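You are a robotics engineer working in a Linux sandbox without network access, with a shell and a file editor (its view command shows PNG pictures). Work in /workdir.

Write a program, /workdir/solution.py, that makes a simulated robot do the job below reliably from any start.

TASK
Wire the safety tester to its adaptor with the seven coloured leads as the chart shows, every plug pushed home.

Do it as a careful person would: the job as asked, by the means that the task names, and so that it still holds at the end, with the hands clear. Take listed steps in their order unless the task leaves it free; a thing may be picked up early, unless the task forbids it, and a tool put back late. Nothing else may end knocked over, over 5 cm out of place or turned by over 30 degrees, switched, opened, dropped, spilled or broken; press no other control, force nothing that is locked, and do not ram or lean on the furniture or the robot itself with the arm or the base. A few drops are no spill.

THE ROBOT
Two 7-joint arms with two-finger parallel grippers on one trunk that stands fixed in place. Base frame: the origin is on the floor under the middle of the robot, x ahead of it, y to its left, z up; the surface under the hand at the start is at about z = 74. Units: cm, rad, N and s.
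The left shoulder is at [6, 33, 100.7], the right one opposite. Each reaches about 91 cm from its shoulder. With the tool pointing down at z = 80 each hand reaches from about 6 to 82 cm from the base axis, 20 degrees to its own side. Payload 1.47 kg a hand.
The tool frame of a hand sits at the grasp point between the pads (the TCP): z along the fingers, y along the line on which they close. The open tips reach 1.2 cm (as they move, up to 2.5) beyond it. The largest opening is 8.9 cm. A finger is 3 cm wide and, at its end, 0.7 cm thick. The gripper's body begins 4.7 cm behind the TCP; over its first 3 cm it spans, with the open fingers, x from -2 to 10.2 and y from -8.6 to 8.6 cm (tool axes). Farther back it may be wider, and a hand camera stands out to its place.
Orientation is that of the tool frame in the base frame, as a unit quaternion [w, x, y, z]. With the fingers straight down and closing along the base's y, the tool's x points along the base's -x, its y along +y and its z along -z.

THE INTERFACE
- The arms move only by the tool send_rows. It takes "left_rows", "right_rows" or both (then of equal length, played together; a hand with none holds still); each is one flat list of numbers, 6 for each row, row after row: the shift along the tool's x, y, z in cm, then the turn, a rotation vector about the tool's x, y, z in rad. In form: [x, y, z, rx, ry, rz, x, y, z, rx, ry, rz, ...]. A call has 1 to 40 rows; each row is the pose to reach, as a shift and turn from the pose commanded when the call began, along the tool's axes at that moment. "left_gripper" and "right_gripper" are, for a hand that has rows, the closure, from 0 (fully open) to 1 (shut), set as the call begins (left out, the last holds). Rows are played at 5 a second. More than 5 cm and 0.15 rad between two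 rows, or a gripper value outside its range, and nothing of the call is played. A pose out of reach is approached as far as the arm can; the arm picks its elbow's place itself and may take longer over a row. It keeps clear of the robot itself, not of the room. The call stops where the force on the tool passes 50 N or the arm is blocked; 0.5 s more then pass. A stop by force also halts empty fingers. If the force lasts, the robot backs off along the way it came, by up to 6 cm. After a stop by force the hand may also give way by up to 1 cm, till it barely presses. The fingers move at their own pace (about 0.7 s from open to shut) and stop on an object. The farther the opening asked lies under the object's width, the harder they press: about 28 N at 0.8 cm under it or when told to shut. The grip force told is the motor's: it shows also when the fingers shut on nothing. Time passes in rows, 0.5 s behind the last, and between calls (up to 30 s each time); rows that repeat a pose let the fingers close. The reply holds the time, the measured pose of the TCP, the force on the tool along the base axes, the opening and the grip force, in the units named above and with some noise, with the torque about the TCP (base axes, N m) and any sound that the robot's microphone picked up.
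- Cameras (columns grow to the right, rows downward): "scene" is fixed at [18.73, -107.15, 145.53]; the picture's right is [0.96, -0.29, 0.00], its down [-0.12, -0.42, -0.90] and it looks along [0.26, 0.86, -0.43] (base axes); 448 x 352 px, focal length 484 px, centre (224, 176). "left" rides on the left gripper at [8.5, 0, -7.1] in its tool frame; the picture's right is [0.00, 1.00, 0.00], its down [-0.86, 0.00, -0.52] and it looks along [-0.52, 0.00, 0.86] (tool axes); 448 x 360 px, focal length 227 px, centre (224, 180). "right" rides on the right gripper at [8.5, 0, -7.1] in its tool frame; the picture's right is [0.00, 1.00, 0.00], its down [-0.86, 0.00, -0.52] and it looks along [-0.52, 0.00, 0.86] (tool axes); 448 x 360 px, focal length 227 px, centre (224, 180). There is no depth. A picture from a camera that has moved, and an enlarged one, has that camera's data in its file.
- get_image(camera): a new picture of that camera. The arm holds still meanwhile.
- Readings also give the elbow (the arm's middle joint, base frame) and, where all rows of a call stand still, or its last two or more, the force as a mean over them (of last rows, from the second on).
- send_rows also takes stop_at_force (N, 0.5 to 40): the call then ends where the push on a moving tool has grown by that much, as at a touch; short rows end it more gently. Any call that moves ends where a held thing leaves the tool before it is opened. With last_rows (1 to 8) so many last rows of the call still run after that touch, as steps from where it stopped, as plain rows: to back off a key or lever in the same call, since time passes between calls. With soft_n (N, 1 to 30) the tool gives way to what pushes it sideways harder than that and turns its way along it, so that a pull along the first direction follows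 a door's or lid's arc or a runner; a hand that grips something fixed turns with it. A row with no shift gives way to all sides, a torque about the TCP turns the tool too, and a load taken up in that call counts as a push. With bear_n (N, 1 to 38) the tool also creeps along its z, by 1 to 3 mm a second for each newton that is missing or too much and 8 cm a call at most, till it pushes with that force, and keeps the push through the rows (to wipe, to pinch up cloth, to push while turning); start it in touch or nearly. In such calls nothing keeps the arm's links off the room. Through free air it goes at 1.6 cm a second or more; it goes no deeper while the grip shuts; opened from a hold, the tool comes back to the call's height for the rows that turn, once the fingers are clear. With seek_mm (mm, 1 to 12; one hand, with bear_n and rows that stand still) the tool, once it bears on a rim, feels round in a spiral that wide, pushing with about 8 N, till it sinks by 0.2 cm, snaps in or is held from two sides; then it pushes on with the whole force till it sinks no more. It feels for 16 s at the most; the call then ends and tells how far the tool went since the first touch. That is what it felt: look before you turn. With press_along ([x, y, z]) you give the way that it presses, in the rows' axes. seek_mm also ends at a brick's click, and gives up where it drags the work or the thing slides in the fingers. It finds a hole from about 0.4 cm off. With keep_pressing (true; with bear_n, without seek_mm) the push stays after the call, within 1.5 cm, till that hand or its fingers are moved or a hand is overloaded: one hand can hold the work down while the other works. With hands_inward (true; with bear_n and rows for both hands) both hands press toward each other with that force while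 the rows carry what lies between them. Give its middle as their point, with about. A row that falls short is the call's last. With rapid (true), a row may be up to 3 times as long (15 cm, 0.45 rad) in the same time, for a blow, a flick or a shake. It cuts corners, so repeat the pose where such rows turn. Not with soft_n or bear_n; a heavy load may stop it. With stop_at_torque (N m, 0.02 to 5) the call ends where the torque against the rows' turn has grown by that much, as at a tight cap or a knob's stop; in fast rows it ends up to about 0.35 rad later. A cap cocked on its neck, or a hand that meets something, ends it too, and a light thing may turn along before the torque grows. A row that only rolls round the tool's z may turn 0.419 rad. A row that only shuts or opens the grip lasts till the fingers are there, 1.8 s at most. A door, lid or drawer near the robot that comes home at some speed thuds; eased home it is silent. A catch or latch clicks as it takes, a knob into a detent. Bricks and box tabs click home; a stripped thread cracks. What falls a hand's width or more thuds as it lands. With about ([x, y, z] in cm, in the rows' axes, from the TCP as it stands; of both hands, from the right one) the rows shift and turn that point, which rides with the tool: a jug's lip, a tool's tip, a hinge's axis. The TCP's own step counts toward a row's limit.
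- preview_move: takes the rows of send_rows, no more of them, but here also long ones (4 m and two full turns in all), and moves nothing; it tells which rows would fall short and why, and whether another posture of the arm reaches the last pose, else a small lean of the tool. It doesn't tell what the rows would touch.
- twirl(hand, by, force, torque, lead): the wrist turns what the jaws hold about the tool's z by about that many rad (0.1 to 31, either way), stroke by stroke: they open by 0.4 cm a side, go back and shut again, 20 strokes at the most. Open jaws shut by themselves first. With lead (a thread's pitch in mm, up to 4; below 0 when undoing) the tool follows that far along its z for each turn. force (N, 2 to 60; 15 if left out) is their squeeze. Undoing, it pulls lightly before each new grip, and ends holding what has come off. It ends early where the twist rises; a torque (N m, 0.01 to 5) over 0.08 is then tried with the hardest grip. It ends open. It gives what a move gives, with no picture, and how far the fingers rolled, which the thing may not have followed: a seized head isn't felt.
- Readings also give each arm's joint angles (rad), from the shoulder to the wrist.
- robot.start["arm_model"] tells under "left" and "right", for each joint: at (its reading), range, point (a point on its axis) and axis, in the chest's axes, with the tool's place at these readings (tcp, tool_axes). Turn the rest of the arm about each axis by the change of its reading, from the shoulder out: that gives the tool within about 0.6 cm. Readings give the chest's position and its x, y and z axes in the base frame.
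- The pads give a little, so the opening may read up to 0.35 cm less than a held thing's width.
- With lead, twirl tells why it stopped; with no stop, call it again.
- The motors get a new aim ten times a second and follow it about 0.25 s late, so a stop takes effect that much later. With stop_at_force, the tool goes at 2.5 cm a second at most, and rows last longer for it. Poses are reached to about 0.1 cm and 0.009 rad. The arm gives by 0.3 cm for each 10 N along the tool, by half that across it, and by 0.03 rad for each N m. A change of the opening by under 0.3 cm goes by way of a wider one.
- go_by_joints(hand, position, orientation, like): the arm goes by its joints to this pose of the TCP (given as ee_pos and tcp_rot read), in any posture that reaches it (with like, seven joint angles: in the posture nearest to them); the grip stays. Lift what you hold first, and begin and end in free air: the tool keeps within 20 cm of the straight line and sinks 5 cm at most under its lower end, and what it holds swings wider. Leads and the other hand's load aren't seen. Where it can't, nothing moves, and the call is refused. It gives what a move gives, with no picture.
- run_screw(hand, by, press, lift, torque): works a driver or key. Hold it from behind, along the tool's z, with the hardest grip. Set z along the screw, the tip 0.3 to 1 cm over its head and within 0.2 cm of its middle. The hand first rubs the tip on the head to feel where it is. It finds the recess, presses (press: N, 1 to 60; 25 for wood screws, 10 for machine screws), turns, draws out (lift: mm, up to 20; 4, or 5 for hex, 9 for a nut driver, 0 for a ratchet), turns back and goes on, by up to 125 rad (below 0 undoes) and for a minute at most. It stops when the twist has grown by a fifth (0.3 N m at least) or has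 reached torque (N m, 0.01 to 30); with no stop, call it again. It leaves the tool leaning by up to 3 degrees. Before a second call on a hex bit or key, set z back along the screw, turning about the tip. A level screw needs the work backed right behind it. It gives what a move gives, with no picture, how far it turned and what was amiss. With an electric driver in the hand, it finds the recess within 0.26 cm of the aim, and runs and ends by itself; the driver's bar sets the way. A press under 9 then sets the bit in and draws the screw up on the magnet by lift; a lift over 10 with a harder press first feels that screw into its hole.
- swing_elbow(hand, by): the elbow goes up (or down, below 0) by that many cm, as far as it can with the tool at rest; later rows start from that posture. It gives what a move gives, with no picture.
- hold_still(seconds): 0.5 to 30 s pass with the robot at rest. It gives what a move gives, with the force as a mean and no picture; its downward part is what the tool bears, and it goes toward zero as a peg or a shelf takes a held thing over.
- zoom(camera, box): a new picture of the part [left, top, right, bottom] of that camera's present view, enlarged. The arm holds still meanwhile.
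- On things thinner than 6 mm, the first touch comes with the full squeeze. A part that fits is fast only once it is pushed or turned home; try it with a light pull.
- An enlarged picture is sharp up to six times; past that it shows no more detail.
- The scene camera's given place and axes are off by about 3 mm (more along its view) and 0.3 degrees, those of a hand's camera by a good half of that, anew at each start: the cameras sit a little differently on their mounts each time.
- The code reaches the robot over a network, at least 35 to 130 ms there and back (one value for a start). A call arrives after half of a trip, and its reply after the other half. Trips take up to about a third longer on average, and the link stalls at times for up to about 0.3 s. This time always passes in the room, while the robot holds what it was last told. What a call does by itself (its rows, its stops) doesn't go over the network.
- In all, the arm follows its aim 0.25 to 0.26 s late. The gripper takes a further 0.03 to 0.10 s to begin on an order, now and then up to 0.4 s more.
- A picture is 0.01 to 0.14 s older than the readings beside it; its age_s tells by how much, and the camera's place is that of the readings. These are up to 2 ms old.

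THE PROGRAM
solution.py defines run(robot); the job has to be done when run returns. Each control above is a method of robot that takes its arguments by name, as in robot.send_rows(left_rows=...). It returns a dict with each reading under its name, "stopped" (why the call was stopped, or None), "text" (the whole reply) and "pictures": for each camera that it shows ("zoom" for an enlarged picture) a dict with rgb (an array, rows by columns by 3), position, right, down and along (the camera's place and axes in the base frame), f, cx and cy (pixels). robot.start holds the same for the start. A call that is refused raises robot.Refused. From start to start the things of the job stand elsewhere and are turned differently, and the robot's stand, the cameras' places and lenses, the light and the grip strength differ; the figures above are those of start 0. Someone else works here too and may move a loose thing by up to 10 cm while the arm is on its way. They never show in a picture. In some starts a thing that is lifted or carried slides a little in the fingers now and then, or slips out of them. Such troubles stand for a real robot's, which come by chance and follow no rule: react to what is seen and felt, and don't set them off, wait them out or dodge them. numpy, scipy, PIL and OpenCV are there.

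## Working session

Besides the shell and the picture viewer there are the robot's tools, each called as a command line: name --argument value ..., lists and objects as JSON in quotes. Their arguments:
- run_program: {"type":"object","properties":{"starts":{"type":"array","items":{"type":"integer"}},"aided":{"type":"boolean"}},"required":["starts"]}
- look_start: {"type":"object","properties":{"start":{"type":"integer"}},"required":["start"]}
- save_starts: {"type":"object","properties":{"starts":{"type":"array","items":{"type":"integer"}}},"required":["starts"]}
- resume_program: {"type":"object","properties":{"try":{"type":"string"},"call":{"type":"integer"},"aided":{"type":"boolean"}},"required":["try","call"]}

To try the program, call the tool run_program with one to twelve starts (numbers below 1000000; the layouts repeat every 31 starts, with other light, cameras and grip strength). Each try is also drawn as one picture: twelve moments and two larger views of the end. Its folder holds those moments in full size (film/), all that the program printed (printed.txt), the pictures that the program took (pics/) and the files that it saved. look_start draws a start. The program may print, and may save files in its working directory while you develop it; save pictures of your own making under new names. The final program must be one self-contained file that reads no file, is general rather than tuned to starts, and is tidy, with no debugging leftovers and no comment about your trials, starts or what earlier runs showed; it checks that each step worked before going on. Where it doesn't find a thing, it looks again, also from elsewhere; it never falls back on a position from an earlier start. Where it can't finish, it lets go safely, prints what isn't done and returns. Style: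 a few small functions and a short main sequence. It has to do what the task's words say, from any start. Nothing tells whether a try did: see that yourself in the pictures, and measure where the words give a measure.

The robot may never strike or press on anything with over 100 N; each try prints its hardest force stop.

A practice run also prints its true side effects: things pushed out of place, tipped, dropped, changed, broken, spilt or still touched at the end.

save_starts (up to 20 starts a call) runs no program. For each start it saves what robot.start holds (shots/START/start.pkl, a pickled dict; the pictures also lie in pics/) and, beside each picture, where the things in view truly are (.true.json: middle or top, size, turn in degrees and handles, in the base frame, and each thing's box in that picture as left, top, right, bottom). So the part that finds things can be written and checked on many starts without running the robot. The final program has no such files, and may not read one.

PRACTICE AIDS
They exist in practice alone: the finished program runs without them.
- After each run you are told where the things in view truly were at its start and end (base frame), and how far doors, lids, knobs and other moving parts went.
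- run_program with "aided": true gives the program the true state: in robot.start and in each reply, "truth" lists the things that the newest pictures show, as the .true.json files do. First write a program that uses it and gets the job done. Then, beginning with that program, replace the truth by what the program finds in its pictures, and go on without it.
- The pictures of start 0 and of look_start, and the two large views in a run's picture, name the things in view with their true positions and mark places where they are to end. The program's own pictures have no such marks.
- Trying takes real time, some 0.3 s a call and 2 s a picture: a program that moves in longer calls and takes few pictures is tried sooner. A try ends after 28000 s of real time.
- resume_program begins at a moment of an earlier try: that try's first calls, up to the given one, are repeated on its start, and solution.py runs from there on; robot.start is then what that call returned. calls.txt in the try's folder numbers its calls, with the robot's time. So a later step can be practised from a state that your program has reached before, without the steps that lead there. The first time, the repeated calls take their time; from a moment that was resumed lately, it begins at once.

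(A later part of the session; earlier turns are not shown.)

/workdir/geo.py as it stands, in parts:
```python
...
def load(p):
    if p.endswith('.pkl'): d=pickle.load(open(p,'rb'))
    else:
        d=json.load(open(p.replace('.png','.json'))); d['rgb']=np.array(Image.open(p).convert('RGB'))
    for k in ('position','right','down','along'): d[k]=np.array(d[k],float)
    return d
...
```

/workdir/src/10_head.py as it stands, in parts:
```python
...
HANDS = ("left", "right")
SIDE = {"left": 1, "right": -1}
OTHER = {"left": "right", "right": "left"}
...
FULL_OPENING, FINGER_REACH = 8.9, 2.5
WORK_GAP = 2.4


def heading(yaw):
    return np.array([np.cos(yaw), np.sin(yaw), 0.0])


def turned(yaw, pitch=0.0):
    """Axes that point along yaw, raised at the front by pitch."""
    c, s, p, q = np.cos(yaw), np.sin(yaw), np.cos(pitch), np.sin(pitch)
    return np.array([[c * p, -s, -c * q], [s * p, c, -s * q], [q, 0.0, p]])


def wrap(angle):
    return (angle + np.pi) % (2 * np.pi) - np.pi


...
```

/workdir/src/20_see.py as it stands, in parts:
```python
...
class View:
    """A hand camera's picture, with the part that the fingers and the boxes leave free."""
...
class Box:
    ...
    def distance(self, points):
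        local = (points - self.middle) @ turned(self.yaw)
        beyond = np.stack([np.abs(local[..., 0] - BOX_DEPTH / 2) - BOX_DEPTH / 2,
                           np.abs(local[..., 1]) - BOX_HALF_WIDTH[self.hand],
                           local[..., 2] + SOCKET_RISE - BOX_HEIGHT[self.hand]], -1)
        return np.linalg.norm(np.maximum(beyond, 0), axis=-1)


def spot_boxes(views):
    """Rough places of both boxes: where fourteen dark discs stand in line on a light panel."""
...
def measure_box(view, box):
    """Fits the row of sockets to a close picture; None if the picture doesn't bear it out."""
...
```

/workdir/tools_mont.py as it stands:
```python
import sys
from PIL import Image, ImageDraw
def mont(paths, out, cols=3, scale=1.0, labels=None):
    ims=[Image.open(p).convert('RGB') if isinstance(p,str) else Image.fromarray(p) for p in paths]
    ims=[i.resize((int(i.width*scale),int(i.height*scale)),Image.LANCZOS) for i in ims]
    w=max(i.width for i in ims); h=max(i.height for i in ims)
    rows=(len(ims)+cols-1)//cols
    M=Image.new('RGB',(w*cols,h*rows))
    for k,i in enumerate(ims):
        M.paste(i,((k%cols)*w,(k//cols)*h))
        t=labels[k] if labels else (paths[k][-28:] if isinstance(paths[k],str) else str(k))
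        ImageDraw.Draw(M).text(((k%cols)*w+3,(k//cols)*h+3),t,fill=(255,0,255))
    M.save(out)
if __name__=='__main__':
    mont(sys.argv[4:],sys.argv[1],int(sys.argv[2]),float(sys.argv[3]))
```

View /workdir/tmp/a.png

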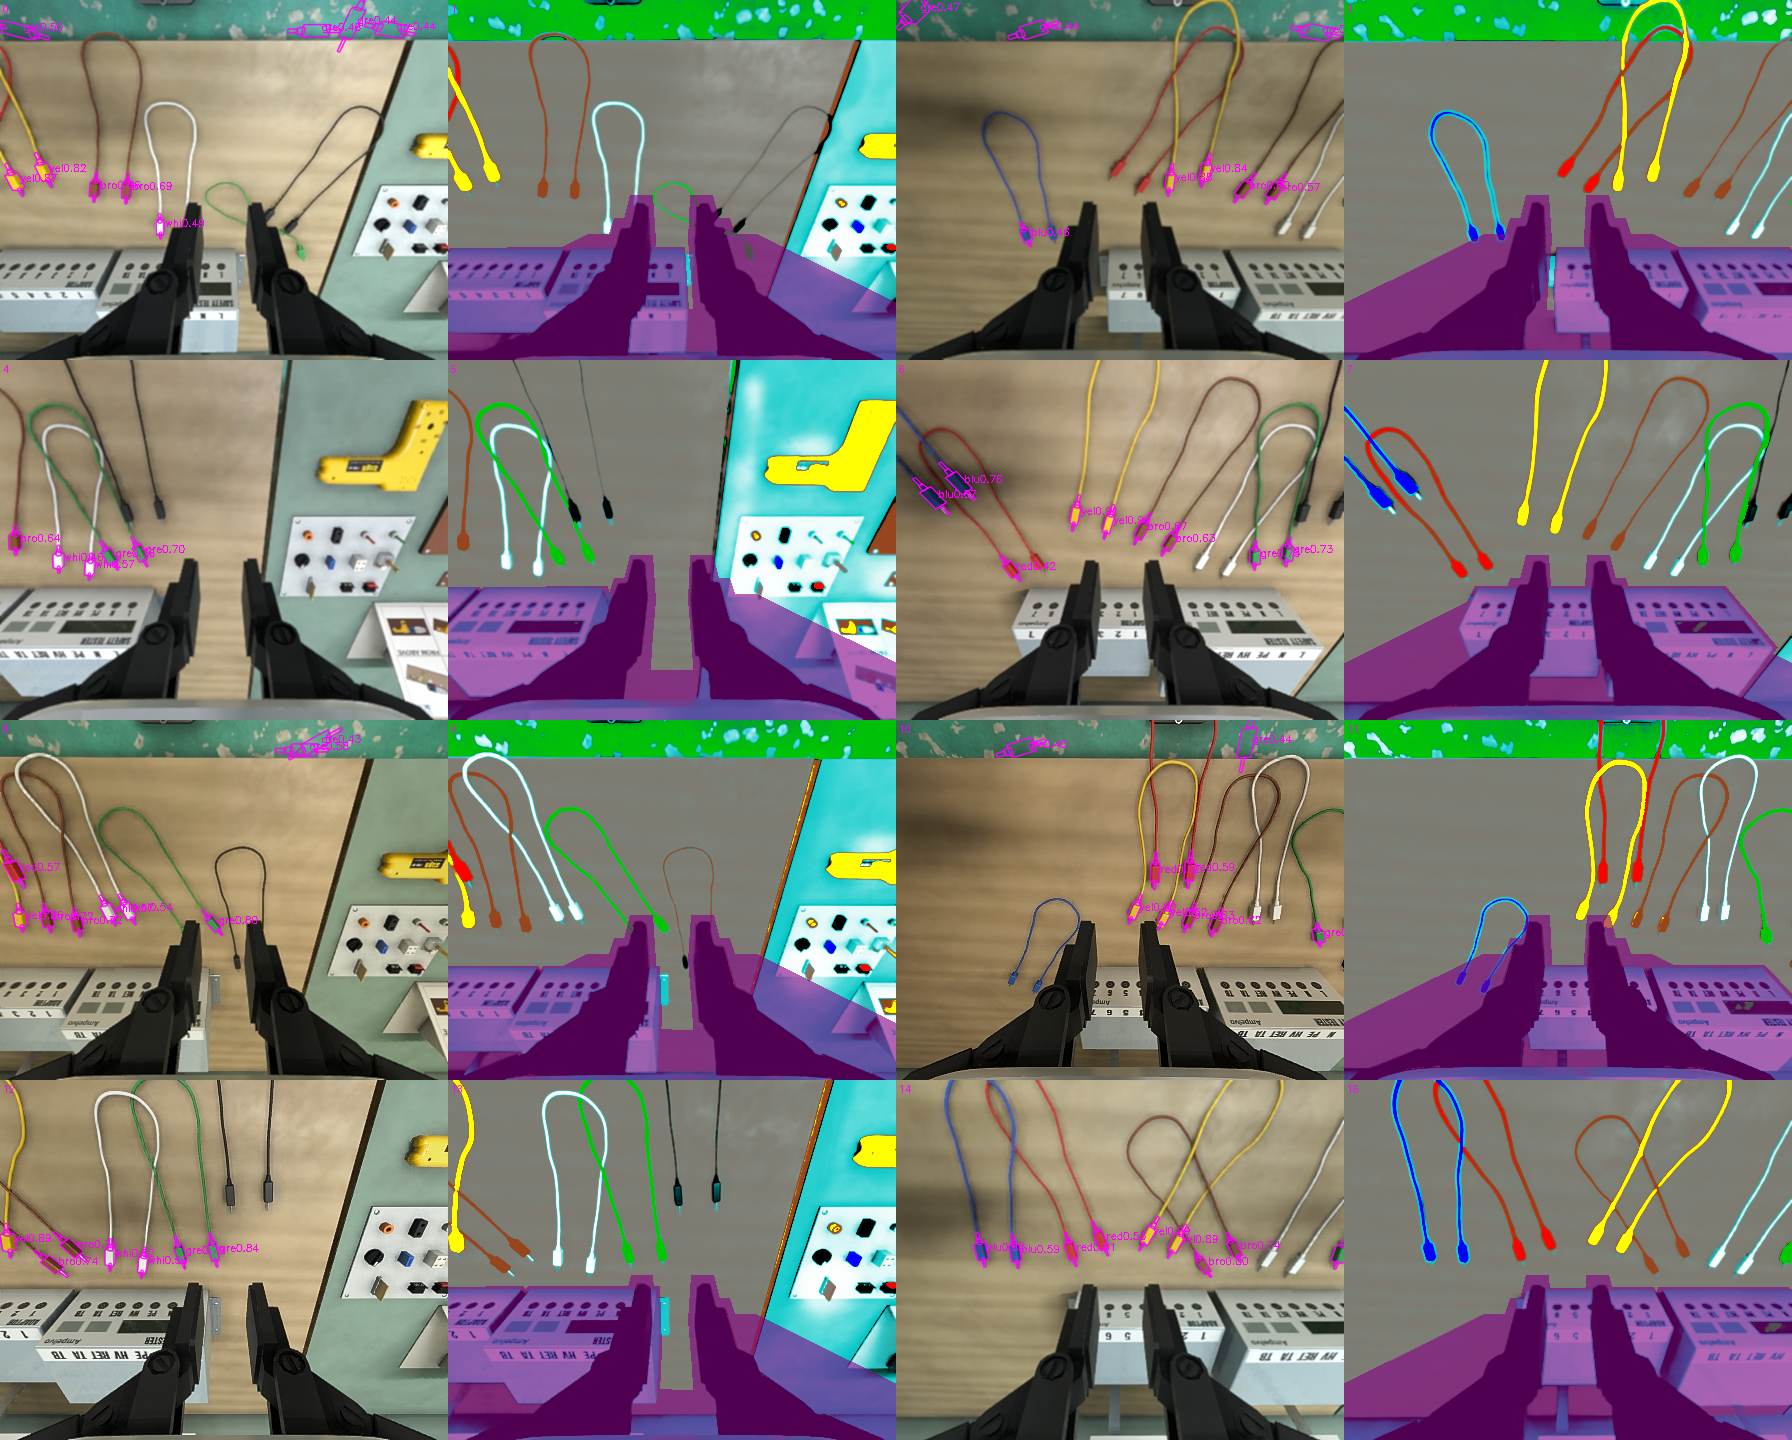

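```bash
cd /workdir; grep -h "^pic" runs/00[456]_start0/printed.txt | head -30; grep -n "seek\|snap\|sank\|went" runs/006_start0/printed.txt | cut -c1-600; ls runs/005_start0/pics | head -40; cat kin.py | head -60
```

```text
pic 0 left None (360, 448, 3) 227.3 224.0 180.0 clock None real 1.1
pic 1 left [112, 90, 336, 270] (360, 448, 3) 454.5 224.0 180.0 clock None real 0.5
pic 2 left None (360, 448, 3) 227.3 224.0 180.0 clock None real 1.1
pic 3 left [112, 90, 336, 270] (360, 448, 3) 454.5 224.0 180.0 clock None real 0.4
pic 4 left [186, 150, 261, 210] (360, 448, 3) 1357.6 227.0 180.0 clock None real 0.4
pic 5 left None (360, 448, 3) 227.3 224.0 180.0 clock None real 0.8
pic 6 left [112, 90, 336, 270] (360, 448, 3) 454.5 224.0 180.0 clock None real 0.5
pic 7 left None (360, 448, 3) 227.3 224.0 180.0 clock None real 0.8
pic 8 left [149, 150, 299, 270] (360, 448, 3) 678.8 224.0 90.4 clock None real 0.5
pic 9 scene None (352, 448, 3) 483.6 224.0 176.0 clock None real 0.5
pic 10 scene [170, 150, 300, 250] (352, 448, 3) 1666.4 186.1 93.3 clock None real 0.8
pic 0 left None (360, 448, 3) 227.3 224.0 180.0 [44.32  6.97 83.94] real 0.9
pic 1 left [168, 215, 280, 305] (360, 448, 3) 909.1 224.0 -140.0 [44.31  6.97 83.94] real 0.6
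pic 2 left None (360, 448, 3) 227.3 224.0 180.0 [44.31  6.96 83.95] real 0.8
pic 3 left [168, 215, 280, 305] (360, 448, 3) 909.1 224.0 -140.0 [44.31  6.96 83.95] real 0.6
pic 4 left [168, 215, 280, 305] (360, 448, 3) 909.1 224.0 -140.0 [44.13  7.11 89.65] real 0.8
pic 5 left None (360, 448, 3) 227.3 224.0 180.0 [51.34 25.72 87.4 ] real 1.1
pic 6 left [168, 215, 280, 305] (360, 448, 3) 909.1 224.0 -140.0 [51.35 25.73 87.4 ] real 0.6
pic 7 scene [140, 130, 340, 290] (352, 448, 3) 1063.8 188.8 101.2 [  18.73 -107.15  145.53] real 1.0
pic 8 left [168, 215, 280, 305] (360, 448, 3) 909.1 224.0 -140.0 [52.09 25.71 87.36] real 0.8
pic 9 left [168, 215, 280, 305] (360, 448, 3) 909.1 224.0 -140.0 [52.4  25.77 87.38] real 1.1
pic 10 left [168, 215, 280, 305] (360, 448, 3) 909.1 224.0 -140.0 [52.78 25.71 87.11] real 1.1
pic 11 left None (360, 448, 3) 227.3 224.0 180.0 [53.   25.66 86.77] real 0.8
pic 12 left [168, 215, 280, 305] (360, 448, 3) 909.1 224.0 -140.0 [53.   25.66 86.77] real 0.5
pic 13 left None (360, 448, 3) 227.3 224.0 180.0 [ 41.37  15.56 102.05] real 0.8
pic 14 scene [140, 130, 340, 290] (352, 448, 3) 1063.8 188.8 101.2 [  18.73 -107.15  145.53] real 0.5
pic 0 scene [100, 60, 340, 250] (352, 448, 3) 895.9 231.4 214.9 [  18.73 -107.15  145.53] real 1.5
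pic 1 scene [100, 60, 340, 250] (352, 448, 3) 895.9 231.4 214.9 [  18.73 -107.15  145.53] real 0.8
pic 2 left [187, 225, 262, 285] (360, 448, 3) 1357.6 221.0 -268.0 [51.9  25.42 87.56] real 1.1
pic 3 left [187, 225, 262, 285] (360, 448, 3) 1357.6 221.0 -268.0 [52.32 25.5  87.56] real 1.1
33:move left [62.44 25.31 80.53] -> [62.24 25.35 80.54] ang [0.    0.002 0.004] F [-8.5, 0.9, 3.3] gap 1.21 28.1 stop None clock 42.3 real 2.1 ['heard: snap']
59:move left [60.3 25.6 80.3] -> [62.53 25.31 80.31] ang [ 0.006 -0.006  0.014] F [0.1, 0.4, 0.7] gap 1.21 27.6 stop stopped in row 3 (left hand): it sank and bears again, or is held from two sides; the commanded pose is now the measured one clock 72.0 real 9.8 ['the left tool went since the first touch: [1.29, -0.26, 0.19]', 'heard: snap', 'stops so far: 1, the hardest at 50 N', 'stopped in row 3 (left hand): it sank and bears again, or is held from two sides; the commanded pose is now the measured one']
80:the left tool went since the first touch: [1.29, -0.26, 0.19]
83:heard: snap
85:stopped in row 3 (left hand): it sank and bears again, or is held from two sides; the commanded pose is now the measured one
000_left.json
000_left.png
000_right.json
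000_right.png
000_scene.json
000_scene.png
020_left.json
020_left.png
021_zoom.json
021_zoom.png
024_left.json
024_left.png
025_zoom.json
025_zoom.png
027_zoom.json
027_zoom.png
031_left.json
031_left.png
032_zoom.json
032_zoom.png
033_zoom.json
033_zoom.png
040_zoom.json
040_zoom.png
045_zoom.json
045_zoom.png
052_zoom.json
052_zoom.png
056_left.json
056_left.png
057_zoom.json
057_zoom.png
061_left.json
061_left.png
062_zoom.json
062_zoom.png
import numpy as np, pickle
from scipy.spatial.transform import Rotation as Rot
from scipy.optimize import least_squares
from lib0 import tool
st=pickle.load(open('shots/0/start.pkl','rb')); M=st['arm_model']; C=np.array(st['chest position'])
def fk(h,q):
    m=M[h]; R=np.eye(3); t=np.zeros(3); pts=[]
    for qi,a0,p,ax in zip(q,m['at'],m['point'],m['axis']):
        pts.append(R@np.array(p)+t+C)
        r=Rot.from_rotvec(np.array(ax)/np.linalg.norm(ax)*(qi-a0)).as_matrix()
        t=t+R@(np.array(p)-r@np.array(p)); R=R@r
    return R@np.array(m['tcp'])+t+C, R@np.array(m['tool_axes']).T, pts
def ik(h,p,R,q0,w=.05):
    lo,hi=np.array(M[h]['range']).T
    def f(q):
        P,Q,_=fk(h,q); return np.r_[P-p,30*Rot.from_matrix(Q@R.T).as_rotvec(),w*(q-q0)]
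    s=least_squares(f,np.clip(q0,lo+.02,hi-.02),bounds=(lo+.01,hi-.01)); r=f(s.x)
    return s.x,np.linalg.norm(r[:3]),np.linalg.norm(r[3:6])/30
if __name__=='__main__':
    np.set_printoptions(precision=2,suppress=True,linewidth=200)
    q0=np.array([0.187, 0.532, -0.058, 1.812, 0.033, 0.792, -3.012])
    print(fk('left',q0))
    for p in [(62,28),(68,28),(58,44),(68,40),(70,45),(45,42),(48,15),(55,-10),(40,15),(36,5),(36,20),(36,-10),(68,0),(74,5)]:
        ok=[]
        for sgn in (-1,1):
            q=q0.copy(); az=np.arctan2(p[1]-33,p[0]-6); last=None
            for yaw in az+.2+sgn*np.arange(0,3,.05):
                q,e,a=ik('left',np.r_[p,76.9],tool(yaw),q)
                if e>.1 or a>.01: break
                last=(round(yaw,2),q.copy(),fk('left',q)[2][3])
            ok.append(last)
        print(p,'az %.2f'%az,'dist %.1f'%np.hypot(p[1]-33,p[0]-6),ok[0],ok[1] and ok[1][0])
```

```bash
cd /workdir; cat > an_lay.py <<'E'
import json,numpy as np,pickle
for s in range(31):
    T={}
    for c in ('left','right','scene'):
        t=json.load(open(f'shots/{s}/pics/000_{c}.true.json')); t=[v for v in t.values() if isinstance(v,list)][0]
        for e in t: T[(e['name'],tuple(np.round(e.get('centre',e.get('top',[0])),1)))]=e
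    names=sorted({k[0] for k in T if 'test plug' not in k[0] and 'test lead' not in k[0]})
    if s==0: print(names)
    pl=sorted([(k[1][1],k[1][0],k[0][:3],k[1][2],(T[k]['yaw']+90+180)%360-180) for k in T if 'test plug' in k[0]],reverse=True)
    print(s,' '.join('%s(%.0f,%.0f,%.0f%s)'%(n,x,y,a,'' if z<74.7 else ' z%.1f'%z) for y,x,n,z,a in pl))
E
python3 an_lay.py
```

```text
[]
0 bla(59,44,-5) bla(58,39,-5) gre(57,31,-3) gre(57,26,-3) bro(54,8,8) bro(55,3,8) red(59,-12,11) red(59,-17,0) blu(72,-26,-40) blu(68,-30,-40)
1 gre(64,30,27) gre(66,26,28) bla(61,20,-7) bla(60,15,-10) bro(60,-5,-14) bro(59,-10,-14) red(50,-23,-6) red(49,-28,-8) blu(62,-39,-16) blu(61,-44,-16)
2 gre(64,24,31) gre(67,20,32) bla(58,17,2) bla(58,12,-1) bro(52,-7,-12) bro(53,-13,-8) red(56,-28,32) red(59,-32,30) blu(56,-44,-21) blu(54,-49,-23)
3 bla(63,44,1) bla(63,39,1) gre(62,32,-5) gre(62,26,-4) bro(57,8,4) bro(58,3,4) red(52,-12,11) red(53,-17,11) blu(68,-31,7) blu(68,-36,7)
4 bla(61,31,14) bla(62,26,14) gre(63,20,12) gre(64,15,12) bro(65,-3,-26) bro(62,-8,-26) red(55,-17,12) red(56,-22,12) blu(70,-37,-33) blu(67,-41,-33)
5 bla(68,34,25) bla(70,29,25) gre(58,18,-11) gre(57,13,-11) bro(59,-4,-2) bro(59,-9,-2) red(50,-22,26) red(52,-26,26) blu(62,-41,34) blu(64,-45,34)
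6 bla(62,27,30) bla(64,23,30) gre(52,12,13) gre(53,7,12) bro(57,-8,34) bro(58,-13,19) red(58,-33,7) red(58,-38,7) blu(67,-47,-29) blu(65,-51,-29)
7 bla(56,39,9) bla(57,34,9) gre(46,22,15) gre(45,17,17) bro(40,5,17) bro(41,-0,17) red(44,-18,22) red(46,-22,22) blu(48,-32,19) blu(49,-36,19)
8 bla(51,31,27) bla(53,26,30) gre(54,20,13) gre(54,15,4) bro(53,-0,-2) bro(53,-5,0) red(50,-24,37) red(53,-28,37) blu(70,-38,-10) blu(69,-43,-10)
9 bla(57,30,-3) bla(57,25,-3) gre(68,24,-30) gre(65,19,-30) bro(51,-6,18) bro(52,-11,18) red(57,-30,-8) red(56,-34,-5) blu(49,-40,6) blu(50,-45,6)
10 bla(54,39,-10) bla(53,34,-10) gre(58,28,19) gre(60,23,17) bro(55,8,-11) bro(54,2,-15) red(61,-19,-19) red(60,-24,-19) blu(65,-28,4) blu(65,-34,4)
11 bla(69,35,22) bla(71,30,22) gre(51,23,-2) gre(51,18,-2) bro(59,3,0) bro(59,-2,-6) red(48,-12,-3) red(48,-17,-3) blu(57,-30,-32) blu(54,-35,-32)
12 bla(58,31,-34) bla(55,27,-34) gre(57,18,-25) gre(55,13,-25) bro(53,-4,17) bro(55,-9,14) red(60,-24,-23) red(58,-28,-23) blu(52,-37,13) blu(53,-42,13)
13 gre(71,37,21) bla(64,33,-30) gre(73,32,21) bla(61,29,-30) bro(56,5,-14) bro(56,-1,-20) red(54,-17,-30) red(51,-22,-34) blu(65,-34,3) blu(66,-39,3)
14 bla(61,31,-30) bla(58,26,-30) gre(51,22,21) gre(53,17,15) bro(54,3,-13) bro(53,-2,-13) red(53,-22,-36) red(50,-26,-36) blu(57,-34,-17) blu(56,-39,-17)
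15 bla(50,12,14) bla(51,8,15) gre(60,7,-14) gre(59,2,-14) bro(62,-15,-29) bro(59,-19,-28) red(53,-31,9) red(54,-36,9) blu(68,-48,-21) blu(66,-53,-21)
16 bla(49,12,6) gre(57,7,13) bla(49,6,7) gre(58,2,14) bro(54,-13,-24) bro(52,-18,-24) red(58,-35,20) red(60,-40,20) blu(45,-44,26) blu(47,-48,25)
17 bla(56,24,-23) bla(54,19,-23) gre(65,16,-25) gre(63,11,-25) bro(60,-8,13) bro(60,-13,1) red(62,-29,-20) red(61,-34,-21) blu(68,-43,-18) blu(67,-48,-18)
18 bla(67,29,8) bla(68,24,8) gre(59,19,31) gre(61,15,28) bro(59,-4,-7) bro(58,-9,-10) red(49,-10,3) red(49,-16,3) blu(76,-38,-29) blu(73,-43,-29)
19 bla(52,36,24) bla(54,31,21) gre(57,27,-3) gre(56,22,-6) bro(59,5,9) bro(60,-0,9) red(57,-19,-28) red(55,-24,-28) blu(61,-29,3) blu(61,-34,3)
20 bla(48,22,-15) bla(46,17,-19) gre(48,13,-24) gre(46,8,-26) bro(48,-7,-22) bro(46,-12,-23) red(55,-31,8) red(56,-36,9) blu(55,-42,-38) blu(52,-46,-36)
21 bla(43,27,5) bla(43,22,5) gre(52,19,8) gre(53,14,9) bro(52,-3,33) bro(55,-7,35) red(50,-24,20) red(52,-28,10) blu(52,-37,-5) blu(52,-43,-5)
22 bla(65,26,5) bla(65,21,5) gre(59,12,-5) gre(58,7,-5) bro(56,-5,-8) bro(54,-10,-2) red(56,-30,27) red(58,-35,27) blu(66,-46,16) blu(68,-51,16)
23 bla(48,42,-19) bla(46,37,-19) gre(50,28,28) gre(52,23,32) bro(46,7,21) bro(46,2,25) red(41,-12,8) red(42,-17,8) blu(61,-28,-19) blu(60,-33,-19)
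24 gre(64,35,10) gre(64,30,8) bla(55,26,-1) bla(56,21,-2) bro(49,11,-10) bro(49,5,-2) red(46,-18,24) red(48,-23,24) blu(59,-31,-16) blu(57,-36,-16)
25 gre(68,40,-34) bla(55,39,21) gre(65,36,-34) bla(57,34,21) bro(53,5,18) bro(54,0,18) red(49,-6,10) red(50,-11,3) blu(62,-22,-12) blu(61,-28,-12)
26 bla(59,27,-8) bla(58,22,-8) gre(54,13,-7) gre(54,8,-7) bro(51,-9,30) bro(54,-13,20) red(52,-30,29) red(55,-34,29) blu(66,-44,-38) blu(63,-48,-38)
27 bla(62,39,4) bla(62,34,4) gre(65,25,-11) gre(64,20,-11) bro(61,2,-32) bro(58,-2,-32) red(56,-20,-27) red(53,-24,-34) blu(64,-29,-12) blu(63,-34,-12)
28 bla(61,27,-24) bla(59,22,-24) gre(58,17,-22) gre(56,12,-22) bro(60,-1,34) bro(63,-5,34) red(54,-26,10) red(56,-31,1) blu(71,-40,6) blu(72,-45,6)
29 bla(63,37,19) bla(65,32,19) gre(56,26,-5) gre(56,21,-5) bro(52,2,-29) bro(50,-2,-29) red(48,-12,5) red(49,-17,5) blu(69,-31,-12) blu(68,-36,-12)
30 bla(60,26,16) bla(62,21,16) gre(57,13,23) gre(57,8,21) bro(54,-8,18) bro(56,-13,18) red(48,-27,-6) red(48,-32,-13) blu(58,-39,40) blu(61,-43,40)
```

```bash
cd /workdir; ls runs/007_start3 runs/007_start3/pics; cat runs/007_start3/calls.txt | cut -c1-200; cat runs/007_start3/pics/005_left.json; sed -n 60,90p runs/006_start0/printed.txt; python3 -c "
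import pickle;s=pickle.load(open('shots/0/start.pkl','rb'));print(s.keys());print(s['arm_model']['left']['range'])"
```

```text
runs/007_start3:
calls.txt
film
film.png
pics
printed.txt
solution.py

runs/007_start3/pics:
000_left.json
000_left.png
000_right.json
000_right.png
000_scene.json
000_scene.png
002_left.json
002_left.png
003_right.json
003_right.png
005_left.json
005_left.png
006_right.json
006_right.png
009_left.json
009_left.png
010_right.json
010_right.png
1 2.0 s send_rows
2 2.1 s get_image
3 2.2 s get_image
4 3.7 s send_rows
5 3.8 s get_image
6 3.9 s get_image
7 6.1 s send_rows
8 6.1 s get_image
9 6.2 s get_image
{"position": [34.48, 21.11, 106.05], "right": [0.0039, 1.0, -0.0001], "down": [0.8556, -0.0033, 0.5176], "along": [0.5176, -0.0021, -0.8556], "f": 227.3, "cx": 224.0, "cy": 180.0, "age_s": 0.045}clock: 72.0
left_ee_pos: [62.53, 25.31, 80.31]
left_tcp_rot: [0.003, -0.007, 1.0, 0.003]
left_force: [0.1, 0.4, 0.7]
left_mean force: [-7.39, 0.32, 0.76]
left_wrist_torque: [0.01, 0.11, -0.03]
left_finger_gap: 1.21
left_grip_force: 27.6
left_joint angles: [0.187, 0.532, -0.058, 1.812, 0.033, 0.792, -3.012]
left_elbow: [25.1, 29.52, 123.51]
right_ee_pos: [26.78, -42.8, 105.22]
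right_tcp_rot: [-0.002, 0.079, 0.997, -0.002]
right_force: [0.3, 0.5, 0.2]
right_mean force: [-0.1, 0.08, -0.09]
right_wrist_torque: [-0.01, 0.04, 0.01]
right_finger_gap: 2.57
right_grip_force: 0.0
right_joint angles: [1.203, -1.51, -0.597, 2.372, -0.723, 2.135, -2.258]
right_elbow: [-1.85, -61.18, 107.04]
left joints allow a turn about the tool's z of: [0.698, -6.283]
the left tool went since the first touch: [1.29, -0.26, 0.19]
chest position: [-0.03, -0.01, 100.7]
chest axes: [[1.0, 0.0, 0.0], [0.0, 1.0, 0.0], [0.0, 0.0, 1.0]]
heard: snap
stops so far: 1, the hardest at 50 N
stopped in row 3 (left hand): it sank and bears again, or is held from two sides; the commanded pose is now the measured one
pic 10 left [187, 225, 262, 285] (360, 448, 3) 1357.6 221.0 -268.0 [53.98 25.22 87.28] real 1.1
move left [62.53 25.31 80.31] -> [62.55 25.26 80.33] ang [-0.002 -0.008  0.006] F [-2.6, -0.4, 0.6] gap 2.0 0.1 stop None clock 73.4 real 1.1 ['stops so far: 1, the hardest at 50 N']
pic 11 left [187, 225, 262, 285] (360, 448, 3) 1357.6 221.0 -268.0 [54.02 25.3  87.28] real 0.7
move left [62.23 25.31 86.31] -> [62.08 25.02 86.32] ang [-0.004 -0.004  0.006] F [-0.5, 0.0, 0.9] gap 2.0 0.1 stop None clock 74.4 real 0.7 ['stops so far: 1, the hardest at 50 N']
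move left [50 15 95] -> [49.82 15.05 95.25] ang [ 0.002 -0.002  0.004] F [-0.5, -1.5, 0.2] gap 8.89 0.1 stop None clock 76.1 real 1.0 ['stops so far: 1, the hardest at 50 N']
dict_keys(['stopped', 'text', 'clock', 'left_ee_pos', 'left_tcp_rot', 'left_force', 'left_wrist_torque', 'left_finger_gap', 'left_grip_force', 'left_joint angles', 'left_elbow', 'right_ee_pos', 'right_tcp_rot', 'right_force', 'right_wrist_torque', 'right_finger_gap', 'right_grip_force', 'right_joint angles', 'right_elbow', 'chest position', 'chest axes', 'pictures', 'arm_model'])
[[-3.05433, 3.05433], [-2.02458, 2.05949], [-3.05433, 3.05433], [-0.05236, 3.15905], [-3.05433, 3.05433], [-1.65806, 3.10669], [-3.05433, 3.05433]]
```

```bash
cd /workdir; python3 tools_mont.py tmp/a.png 4 1 runs/005_start0/pics/0{20_left,21_zoom,24_left,25_zoom,27_zoom,31_left,32_zoom,33_zoom,40_zoom,45_zoom,56_left,57_zoom}.png
```

```text
(no output)
```

View /workdir/tmp/a.png

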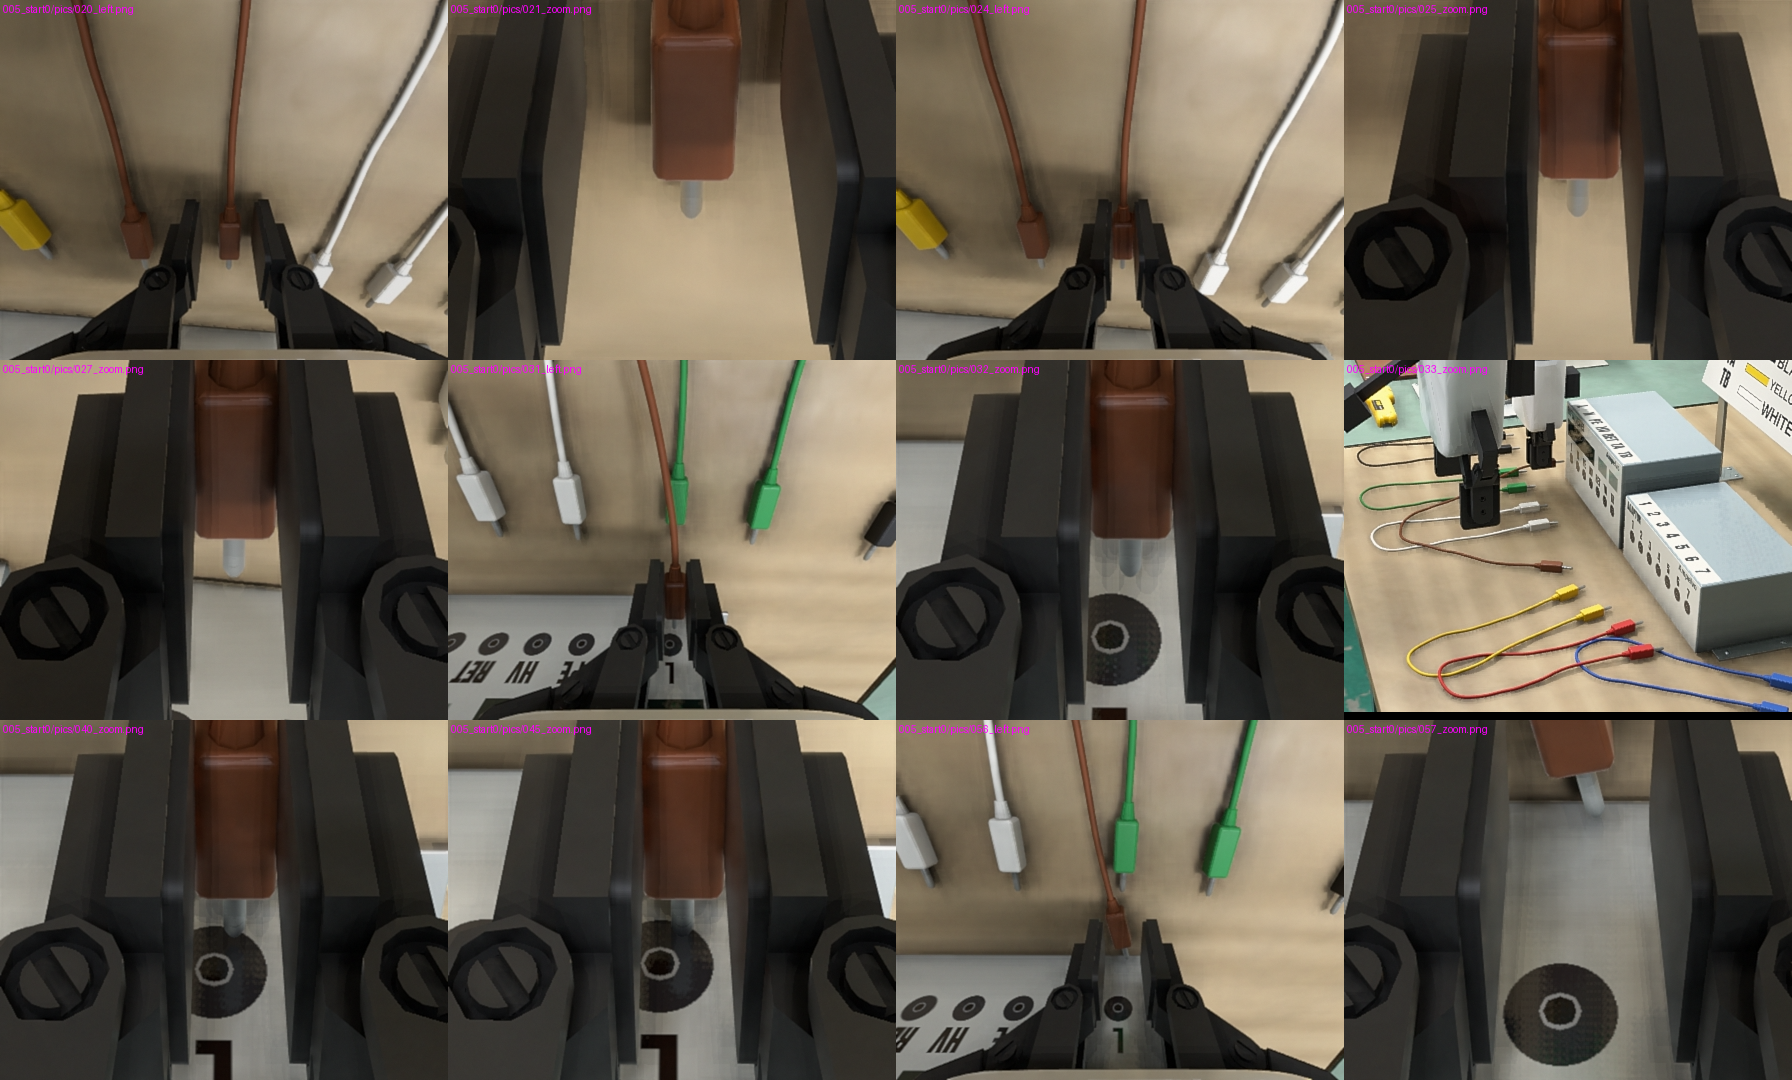

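```bash
cd /workdir; cat > src/30_move.py <<'E'


# ---------------------------------------------------------------- moving

def bearing(hand, at):
    """The way from a hand's shoulder to a point, and how far that is on the level."""
    dx, dy = at[0] - SHOULDER[0], at[1] - SIDE[hand] * SHOULDER[1]
    return np.arctan2(dy, dx), np.hypot(dx, dy)


def wrist_turn(hand, pose):
    """How far a pose turns the wrist from near its stop; it has a whole turn's way from there."""
    return wrap(SIDE[hand] * (pose[3] - bearing(hand, pose)[0]) - 1.7) + 1.7


def reaches(hand, pose):
    spare = REACH - bearing(hand, pose)[1]
    return spare > 0 and -0.11 * np.sqrt(spare) < wrist_turn(hand, pose) < 3.6


def unwound(hand, pose):
    """The same pose with its yaw counted the way the wrist gets there."""
    pose = np.array(pose, float)
    pose[3] = bearing(hand, pose)[0] + SIDE[hand] * wrist_turn(hand, pose)
    return pose


def pose_at(at, yaw=0.0, lean=0.0):
    return np.array([*at, yaw, lean], float)


def shifted(pose, ahead=0.0, left=0.0, up=0.0):
    return pose_at(pose[:3] + turned(pose[3]) @ (ahead, left, up), *pose[3:])


def tool_axes(pose):
    return turned(pose[3], pose[4]) * (-1, 1, -1)


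class Arms:
    """Moves the hands through poses and keeps the last readings."""

    def __init__(self, robot):
        self.robot, self.reading = robot, robot.start
        self.aim, self.goal = {}, {}
        self.resume()

    def frame(self, hand):
        w, x, y, z = self.reading[f"{hand}_tcp_rot"]
        return np.array(self.reading[f"{hand}_ee_pos"]), Rotation.from_quat([x, y, z, w]).as_matrix()

    def pose(self, hand):
        at, axes = self.frame(hand)
        return unwound(hand, [*at, np.arctan2(-axes[0, 1], axes[1, 1]), np.arcsin(-axes[2, 0])])

    def gap(self, hand):
        return self.reading[f"{hand}_finger_gap"]

    def force(self, hand):
        return np.array(self.reading[f"{hand}_force"])

    def resume(self, hands=HANDS):
        """Goes on from where the hands are, as the robot does after a stop."""
        for hand in hands:
            self.aim[hand], self.goal[hand] = self.frame(hand), self.pose(hand)

    def unwind(self):
        """Brings a wrist that stands beyond its stop round to the side that the job needs."""
        for hand in HANDS:
            if self.reading[f"{hand}_joint angles"][6] > 0:
                self.reading = self.robot.go_by_joints(
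                    hand=hand, position=[35, SIDE[hand] * 22, 112], orientation=[0, 0, 1, 0], like=EASY_POSTURE)
                self.resume([hand])

    def steps(self, hand, waypoints, step):
        poses = [self.goal[hand]]
        for pose in waypoints:
            way = unwound(hand, pose) - poses[-1]
            count = max(np.linalg.norm(way[:3]) / step, np.linalg.norm(way[3:]) / 0.13, 1)
            poses += list(np.linspace(poses[-1], poses[-1] + way, int(np.ceil(count)) + 1)[1:])
        return poses[1:]

    def send(self, poses, gap, options):
        """One call with a row for each pose; False if it was cut short."""
        call = dict(options)
        for hand, path in poses.items():
            at, axes = self.aim[hand]
            call[f"{hand}_rows"] = [float(value) for pose in path for value in (
                *axes.T @ (pose[:3] - at), *Rotation.from_matrix(axes.T @ tool_axes(pose)).as_rotvec())]
            if gap is not None:
                call[f"{hand}_gripper"] = 1 - gap / FULL_OPENING
            self.aim[hand], self.goal[hand] = (path[-1][:3], tool_axes(path[-1])), path[-1]
        self.reading = self.robot.send_rows(**call)
        short = [hand for hand in poses if self.reading["stopped"] or "bear_n" in options
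                 or np.linalg.norm((self.pose(hand) - self.goal[hand]) * (1, 1, 1, 10, 10)) > 1.5]
        self.resume(short)
        return not short

    def move_both(self, waypoints, gap=None, step=4.5, **options):
        paths = {hand: self.steps(hand, poses, step) for hand, poses in waypoints.items()}
        count = max(map(len, paths.values()))
        paths = {hand: path + path[-1:] * (count - len(path)) for hand, path in paths.items()}
        return all(self.send({hand: path[i:i + 23] for hand, path in paths.items()}, gap, options)
                   for i in range(0, count, 23))

    def move(self, hand, *waypoints, **options):
        return self.move_both({hand: waypoints}, **options)

    def trim(self, hand, pose):
        """Takes out what the arm's friction left of the way to a pose."""
        miss = np.array(pose[:3]) - self.pose(hand)[:3]
        if np.abs(miss).max() > 0.12:
            self.move(hand, self.goal[hand] + (*miss, 0, 0))

    def look(self, hand, box, boxes=()):
        picture = self.robot.zoom(camera=hand, box=box)["pictures"]["zoom"]
        return View(picture, self.pose(hand), self.gap(hand), boxes)
E
cat >> src/10_head.py <<'E'
E
python3 - <<'E'
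s=open('/workdir/src/10_head.py').read()
s=s.replace("""WORK_GAP = 2.4
""","""WORK_GAP = 2.4

# The arms, with the tool pointing down.
SHOULDER, REACH = (6.0, 33.0), 70.5
EASY_POSTURE = [1.1, -0.55, -0.43, 2.03, -0.22, 1.6, -2.4]
""")
open('/workdir/src/10_head.py','w').write(s)
E
cat > dbg.py <<'E'


# ---- development logging
import json, time, pickle
np.set_printoptions(precision=2, suppress=True, linewidth=200)
class Logged:
    def __init__(s, r): s.r=r; s.start=r.start; s.Refused=r.Refused; s.n=0; s.t0=time.time(); s.log=open('log.txt','w'); s.last=r.start
    def __getattr__(s, name):
        def f(**k):
            t=time.time(); r=getattr(s.r,name)(**k); s.n+=1
            if 'left_ee_pos' in r: s.last=r
            if r.get('pictures'):
                json.dump({'truth':r.get('truth'),'hand':k.get('camera'),'gap':s.last.get(str(k.get('camera'))+'_finger_gap'),'why':WHY()},open('t%03d.json'%s.n,'w'))
                s.log.write('%03d %s %s %s\n'%(s.n,name,k,WHY()))
            else:
                hs=[h for h in HANDS if h+'_rows' in k or k.get('hand')==h] or HANDS
                ex=[l for l in r['text'].split('\n') if l and not l.startswith(('left_','right_','clock','chest','left joints','right joints','stops so far'))]
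                s.log.write('%03d t%.1f r%.0f(%.1f) %s %s n%d %s %s %s\n'%(s.n,r.get('clock',0),time.time()-s.t0,time.time()-t,WHY(),name[:4],len(k.get(hs[0]+'_rows',[]))//6,
                    {a:b for a,b in k.items() if 'rows' not in a and 'gripper' not in a} or '',
                    ' | '.join('%s %s y%.2f F%s g%.2f j7 %.2f'%(h[0],r[h+'_ee_pos'],2*np.arctan2(-r[h+'_tcp_rot'][1],r[h+'_tcp_rot'][2]),r[h+'_force'],r[h+'_finger_gap'],r[h+'_joint angles'][6]) for h in hs if h+'_ee_pos' in r),ex or ''))
            s.log.flush()
            return r
        return f
def WHY():
    import traceback
    return '>'.join(f.name for f in traceback.extract_stack() if f.name not in ('f','WHY','send','move','move_both','<genexpr>','<listcomp>','<dictcomp>','<module>','run','look') and 'solution' in f.filename)[-40:]
_run=run
def run(robot):
    _run(Logged(robot))
E
cat > probe_tail.py <<'E'

def run(robot):
    arms=Arms(robot); arms.unwind()
    arms.move_both({h:[(44,SIDE[h]*15,94,0,.45)] for h in HANDS},gap=WORK_GAP)
    boxes=spot_boxes([arms.look(h,[0,0,448,360]) for h in HANDS])
    for h in HANDS:
        m=boxes[h].middle
        arms.move_both({h:[(m[0]-16,m[1],90,0,.65)],OTHER[h]:[(m[0]-22,m[1]-SIDE[h]*34,96,0,.45)]})
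        b=measure_box(arms.look(h,[140,105,308,240]),boxes[h]); print(h,m,b and (b.middle,b.yaw))
        boxes[h]=b or boxes[h]
    c=(boxes['left'].middle+boxes['right'].middle)/2
    arms.move_both({h:[(c[0]-31,SIDE[h]*min(SIDE[h]*c[1]+21,30),110,0,.2)] for h in HANDS})
    T={}
    for h in HANDS:
        for box in ([96,0,352,206],[60,60,240,205],[208,60,388,205]):
            r=robot.zoom(camera=h,box=box)
            for e in r['truth']:
                if 'test plug' in e['name']: T[(e['name'],round(e['centre'][1]))]=e
    for h,cols in (('left',('black','green','white')),('right',('brown','red','yellow','blue'))):
        for col in cols:
            es=[e for e in T.values() if e['name'].startswith(col)]
            if not es: continue
            e=es[0]; yaw=np.deg2rad(e['yaw']+90); p=pose_at(np.array(e['centre'])-1.58*heading(yaw),yaw); p[2]=86
            if not reaches(h,p): p[3]=0
            if not reaches(h,p) or min(b.distance(p[:3]) for b in boxes.values())<6: continue
            arms.move(h,shifted(p,up=5),p)
            arms.look(h,[124,80,324,240])
        arms.move(h,(c[0]-31,SIDE[h]*36,110,0,.2))
E
cat src/[0-9]*.py probe_tail.py dbg.py > solution.py; python3 -c "import solution"
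```

```text
(no output)
```

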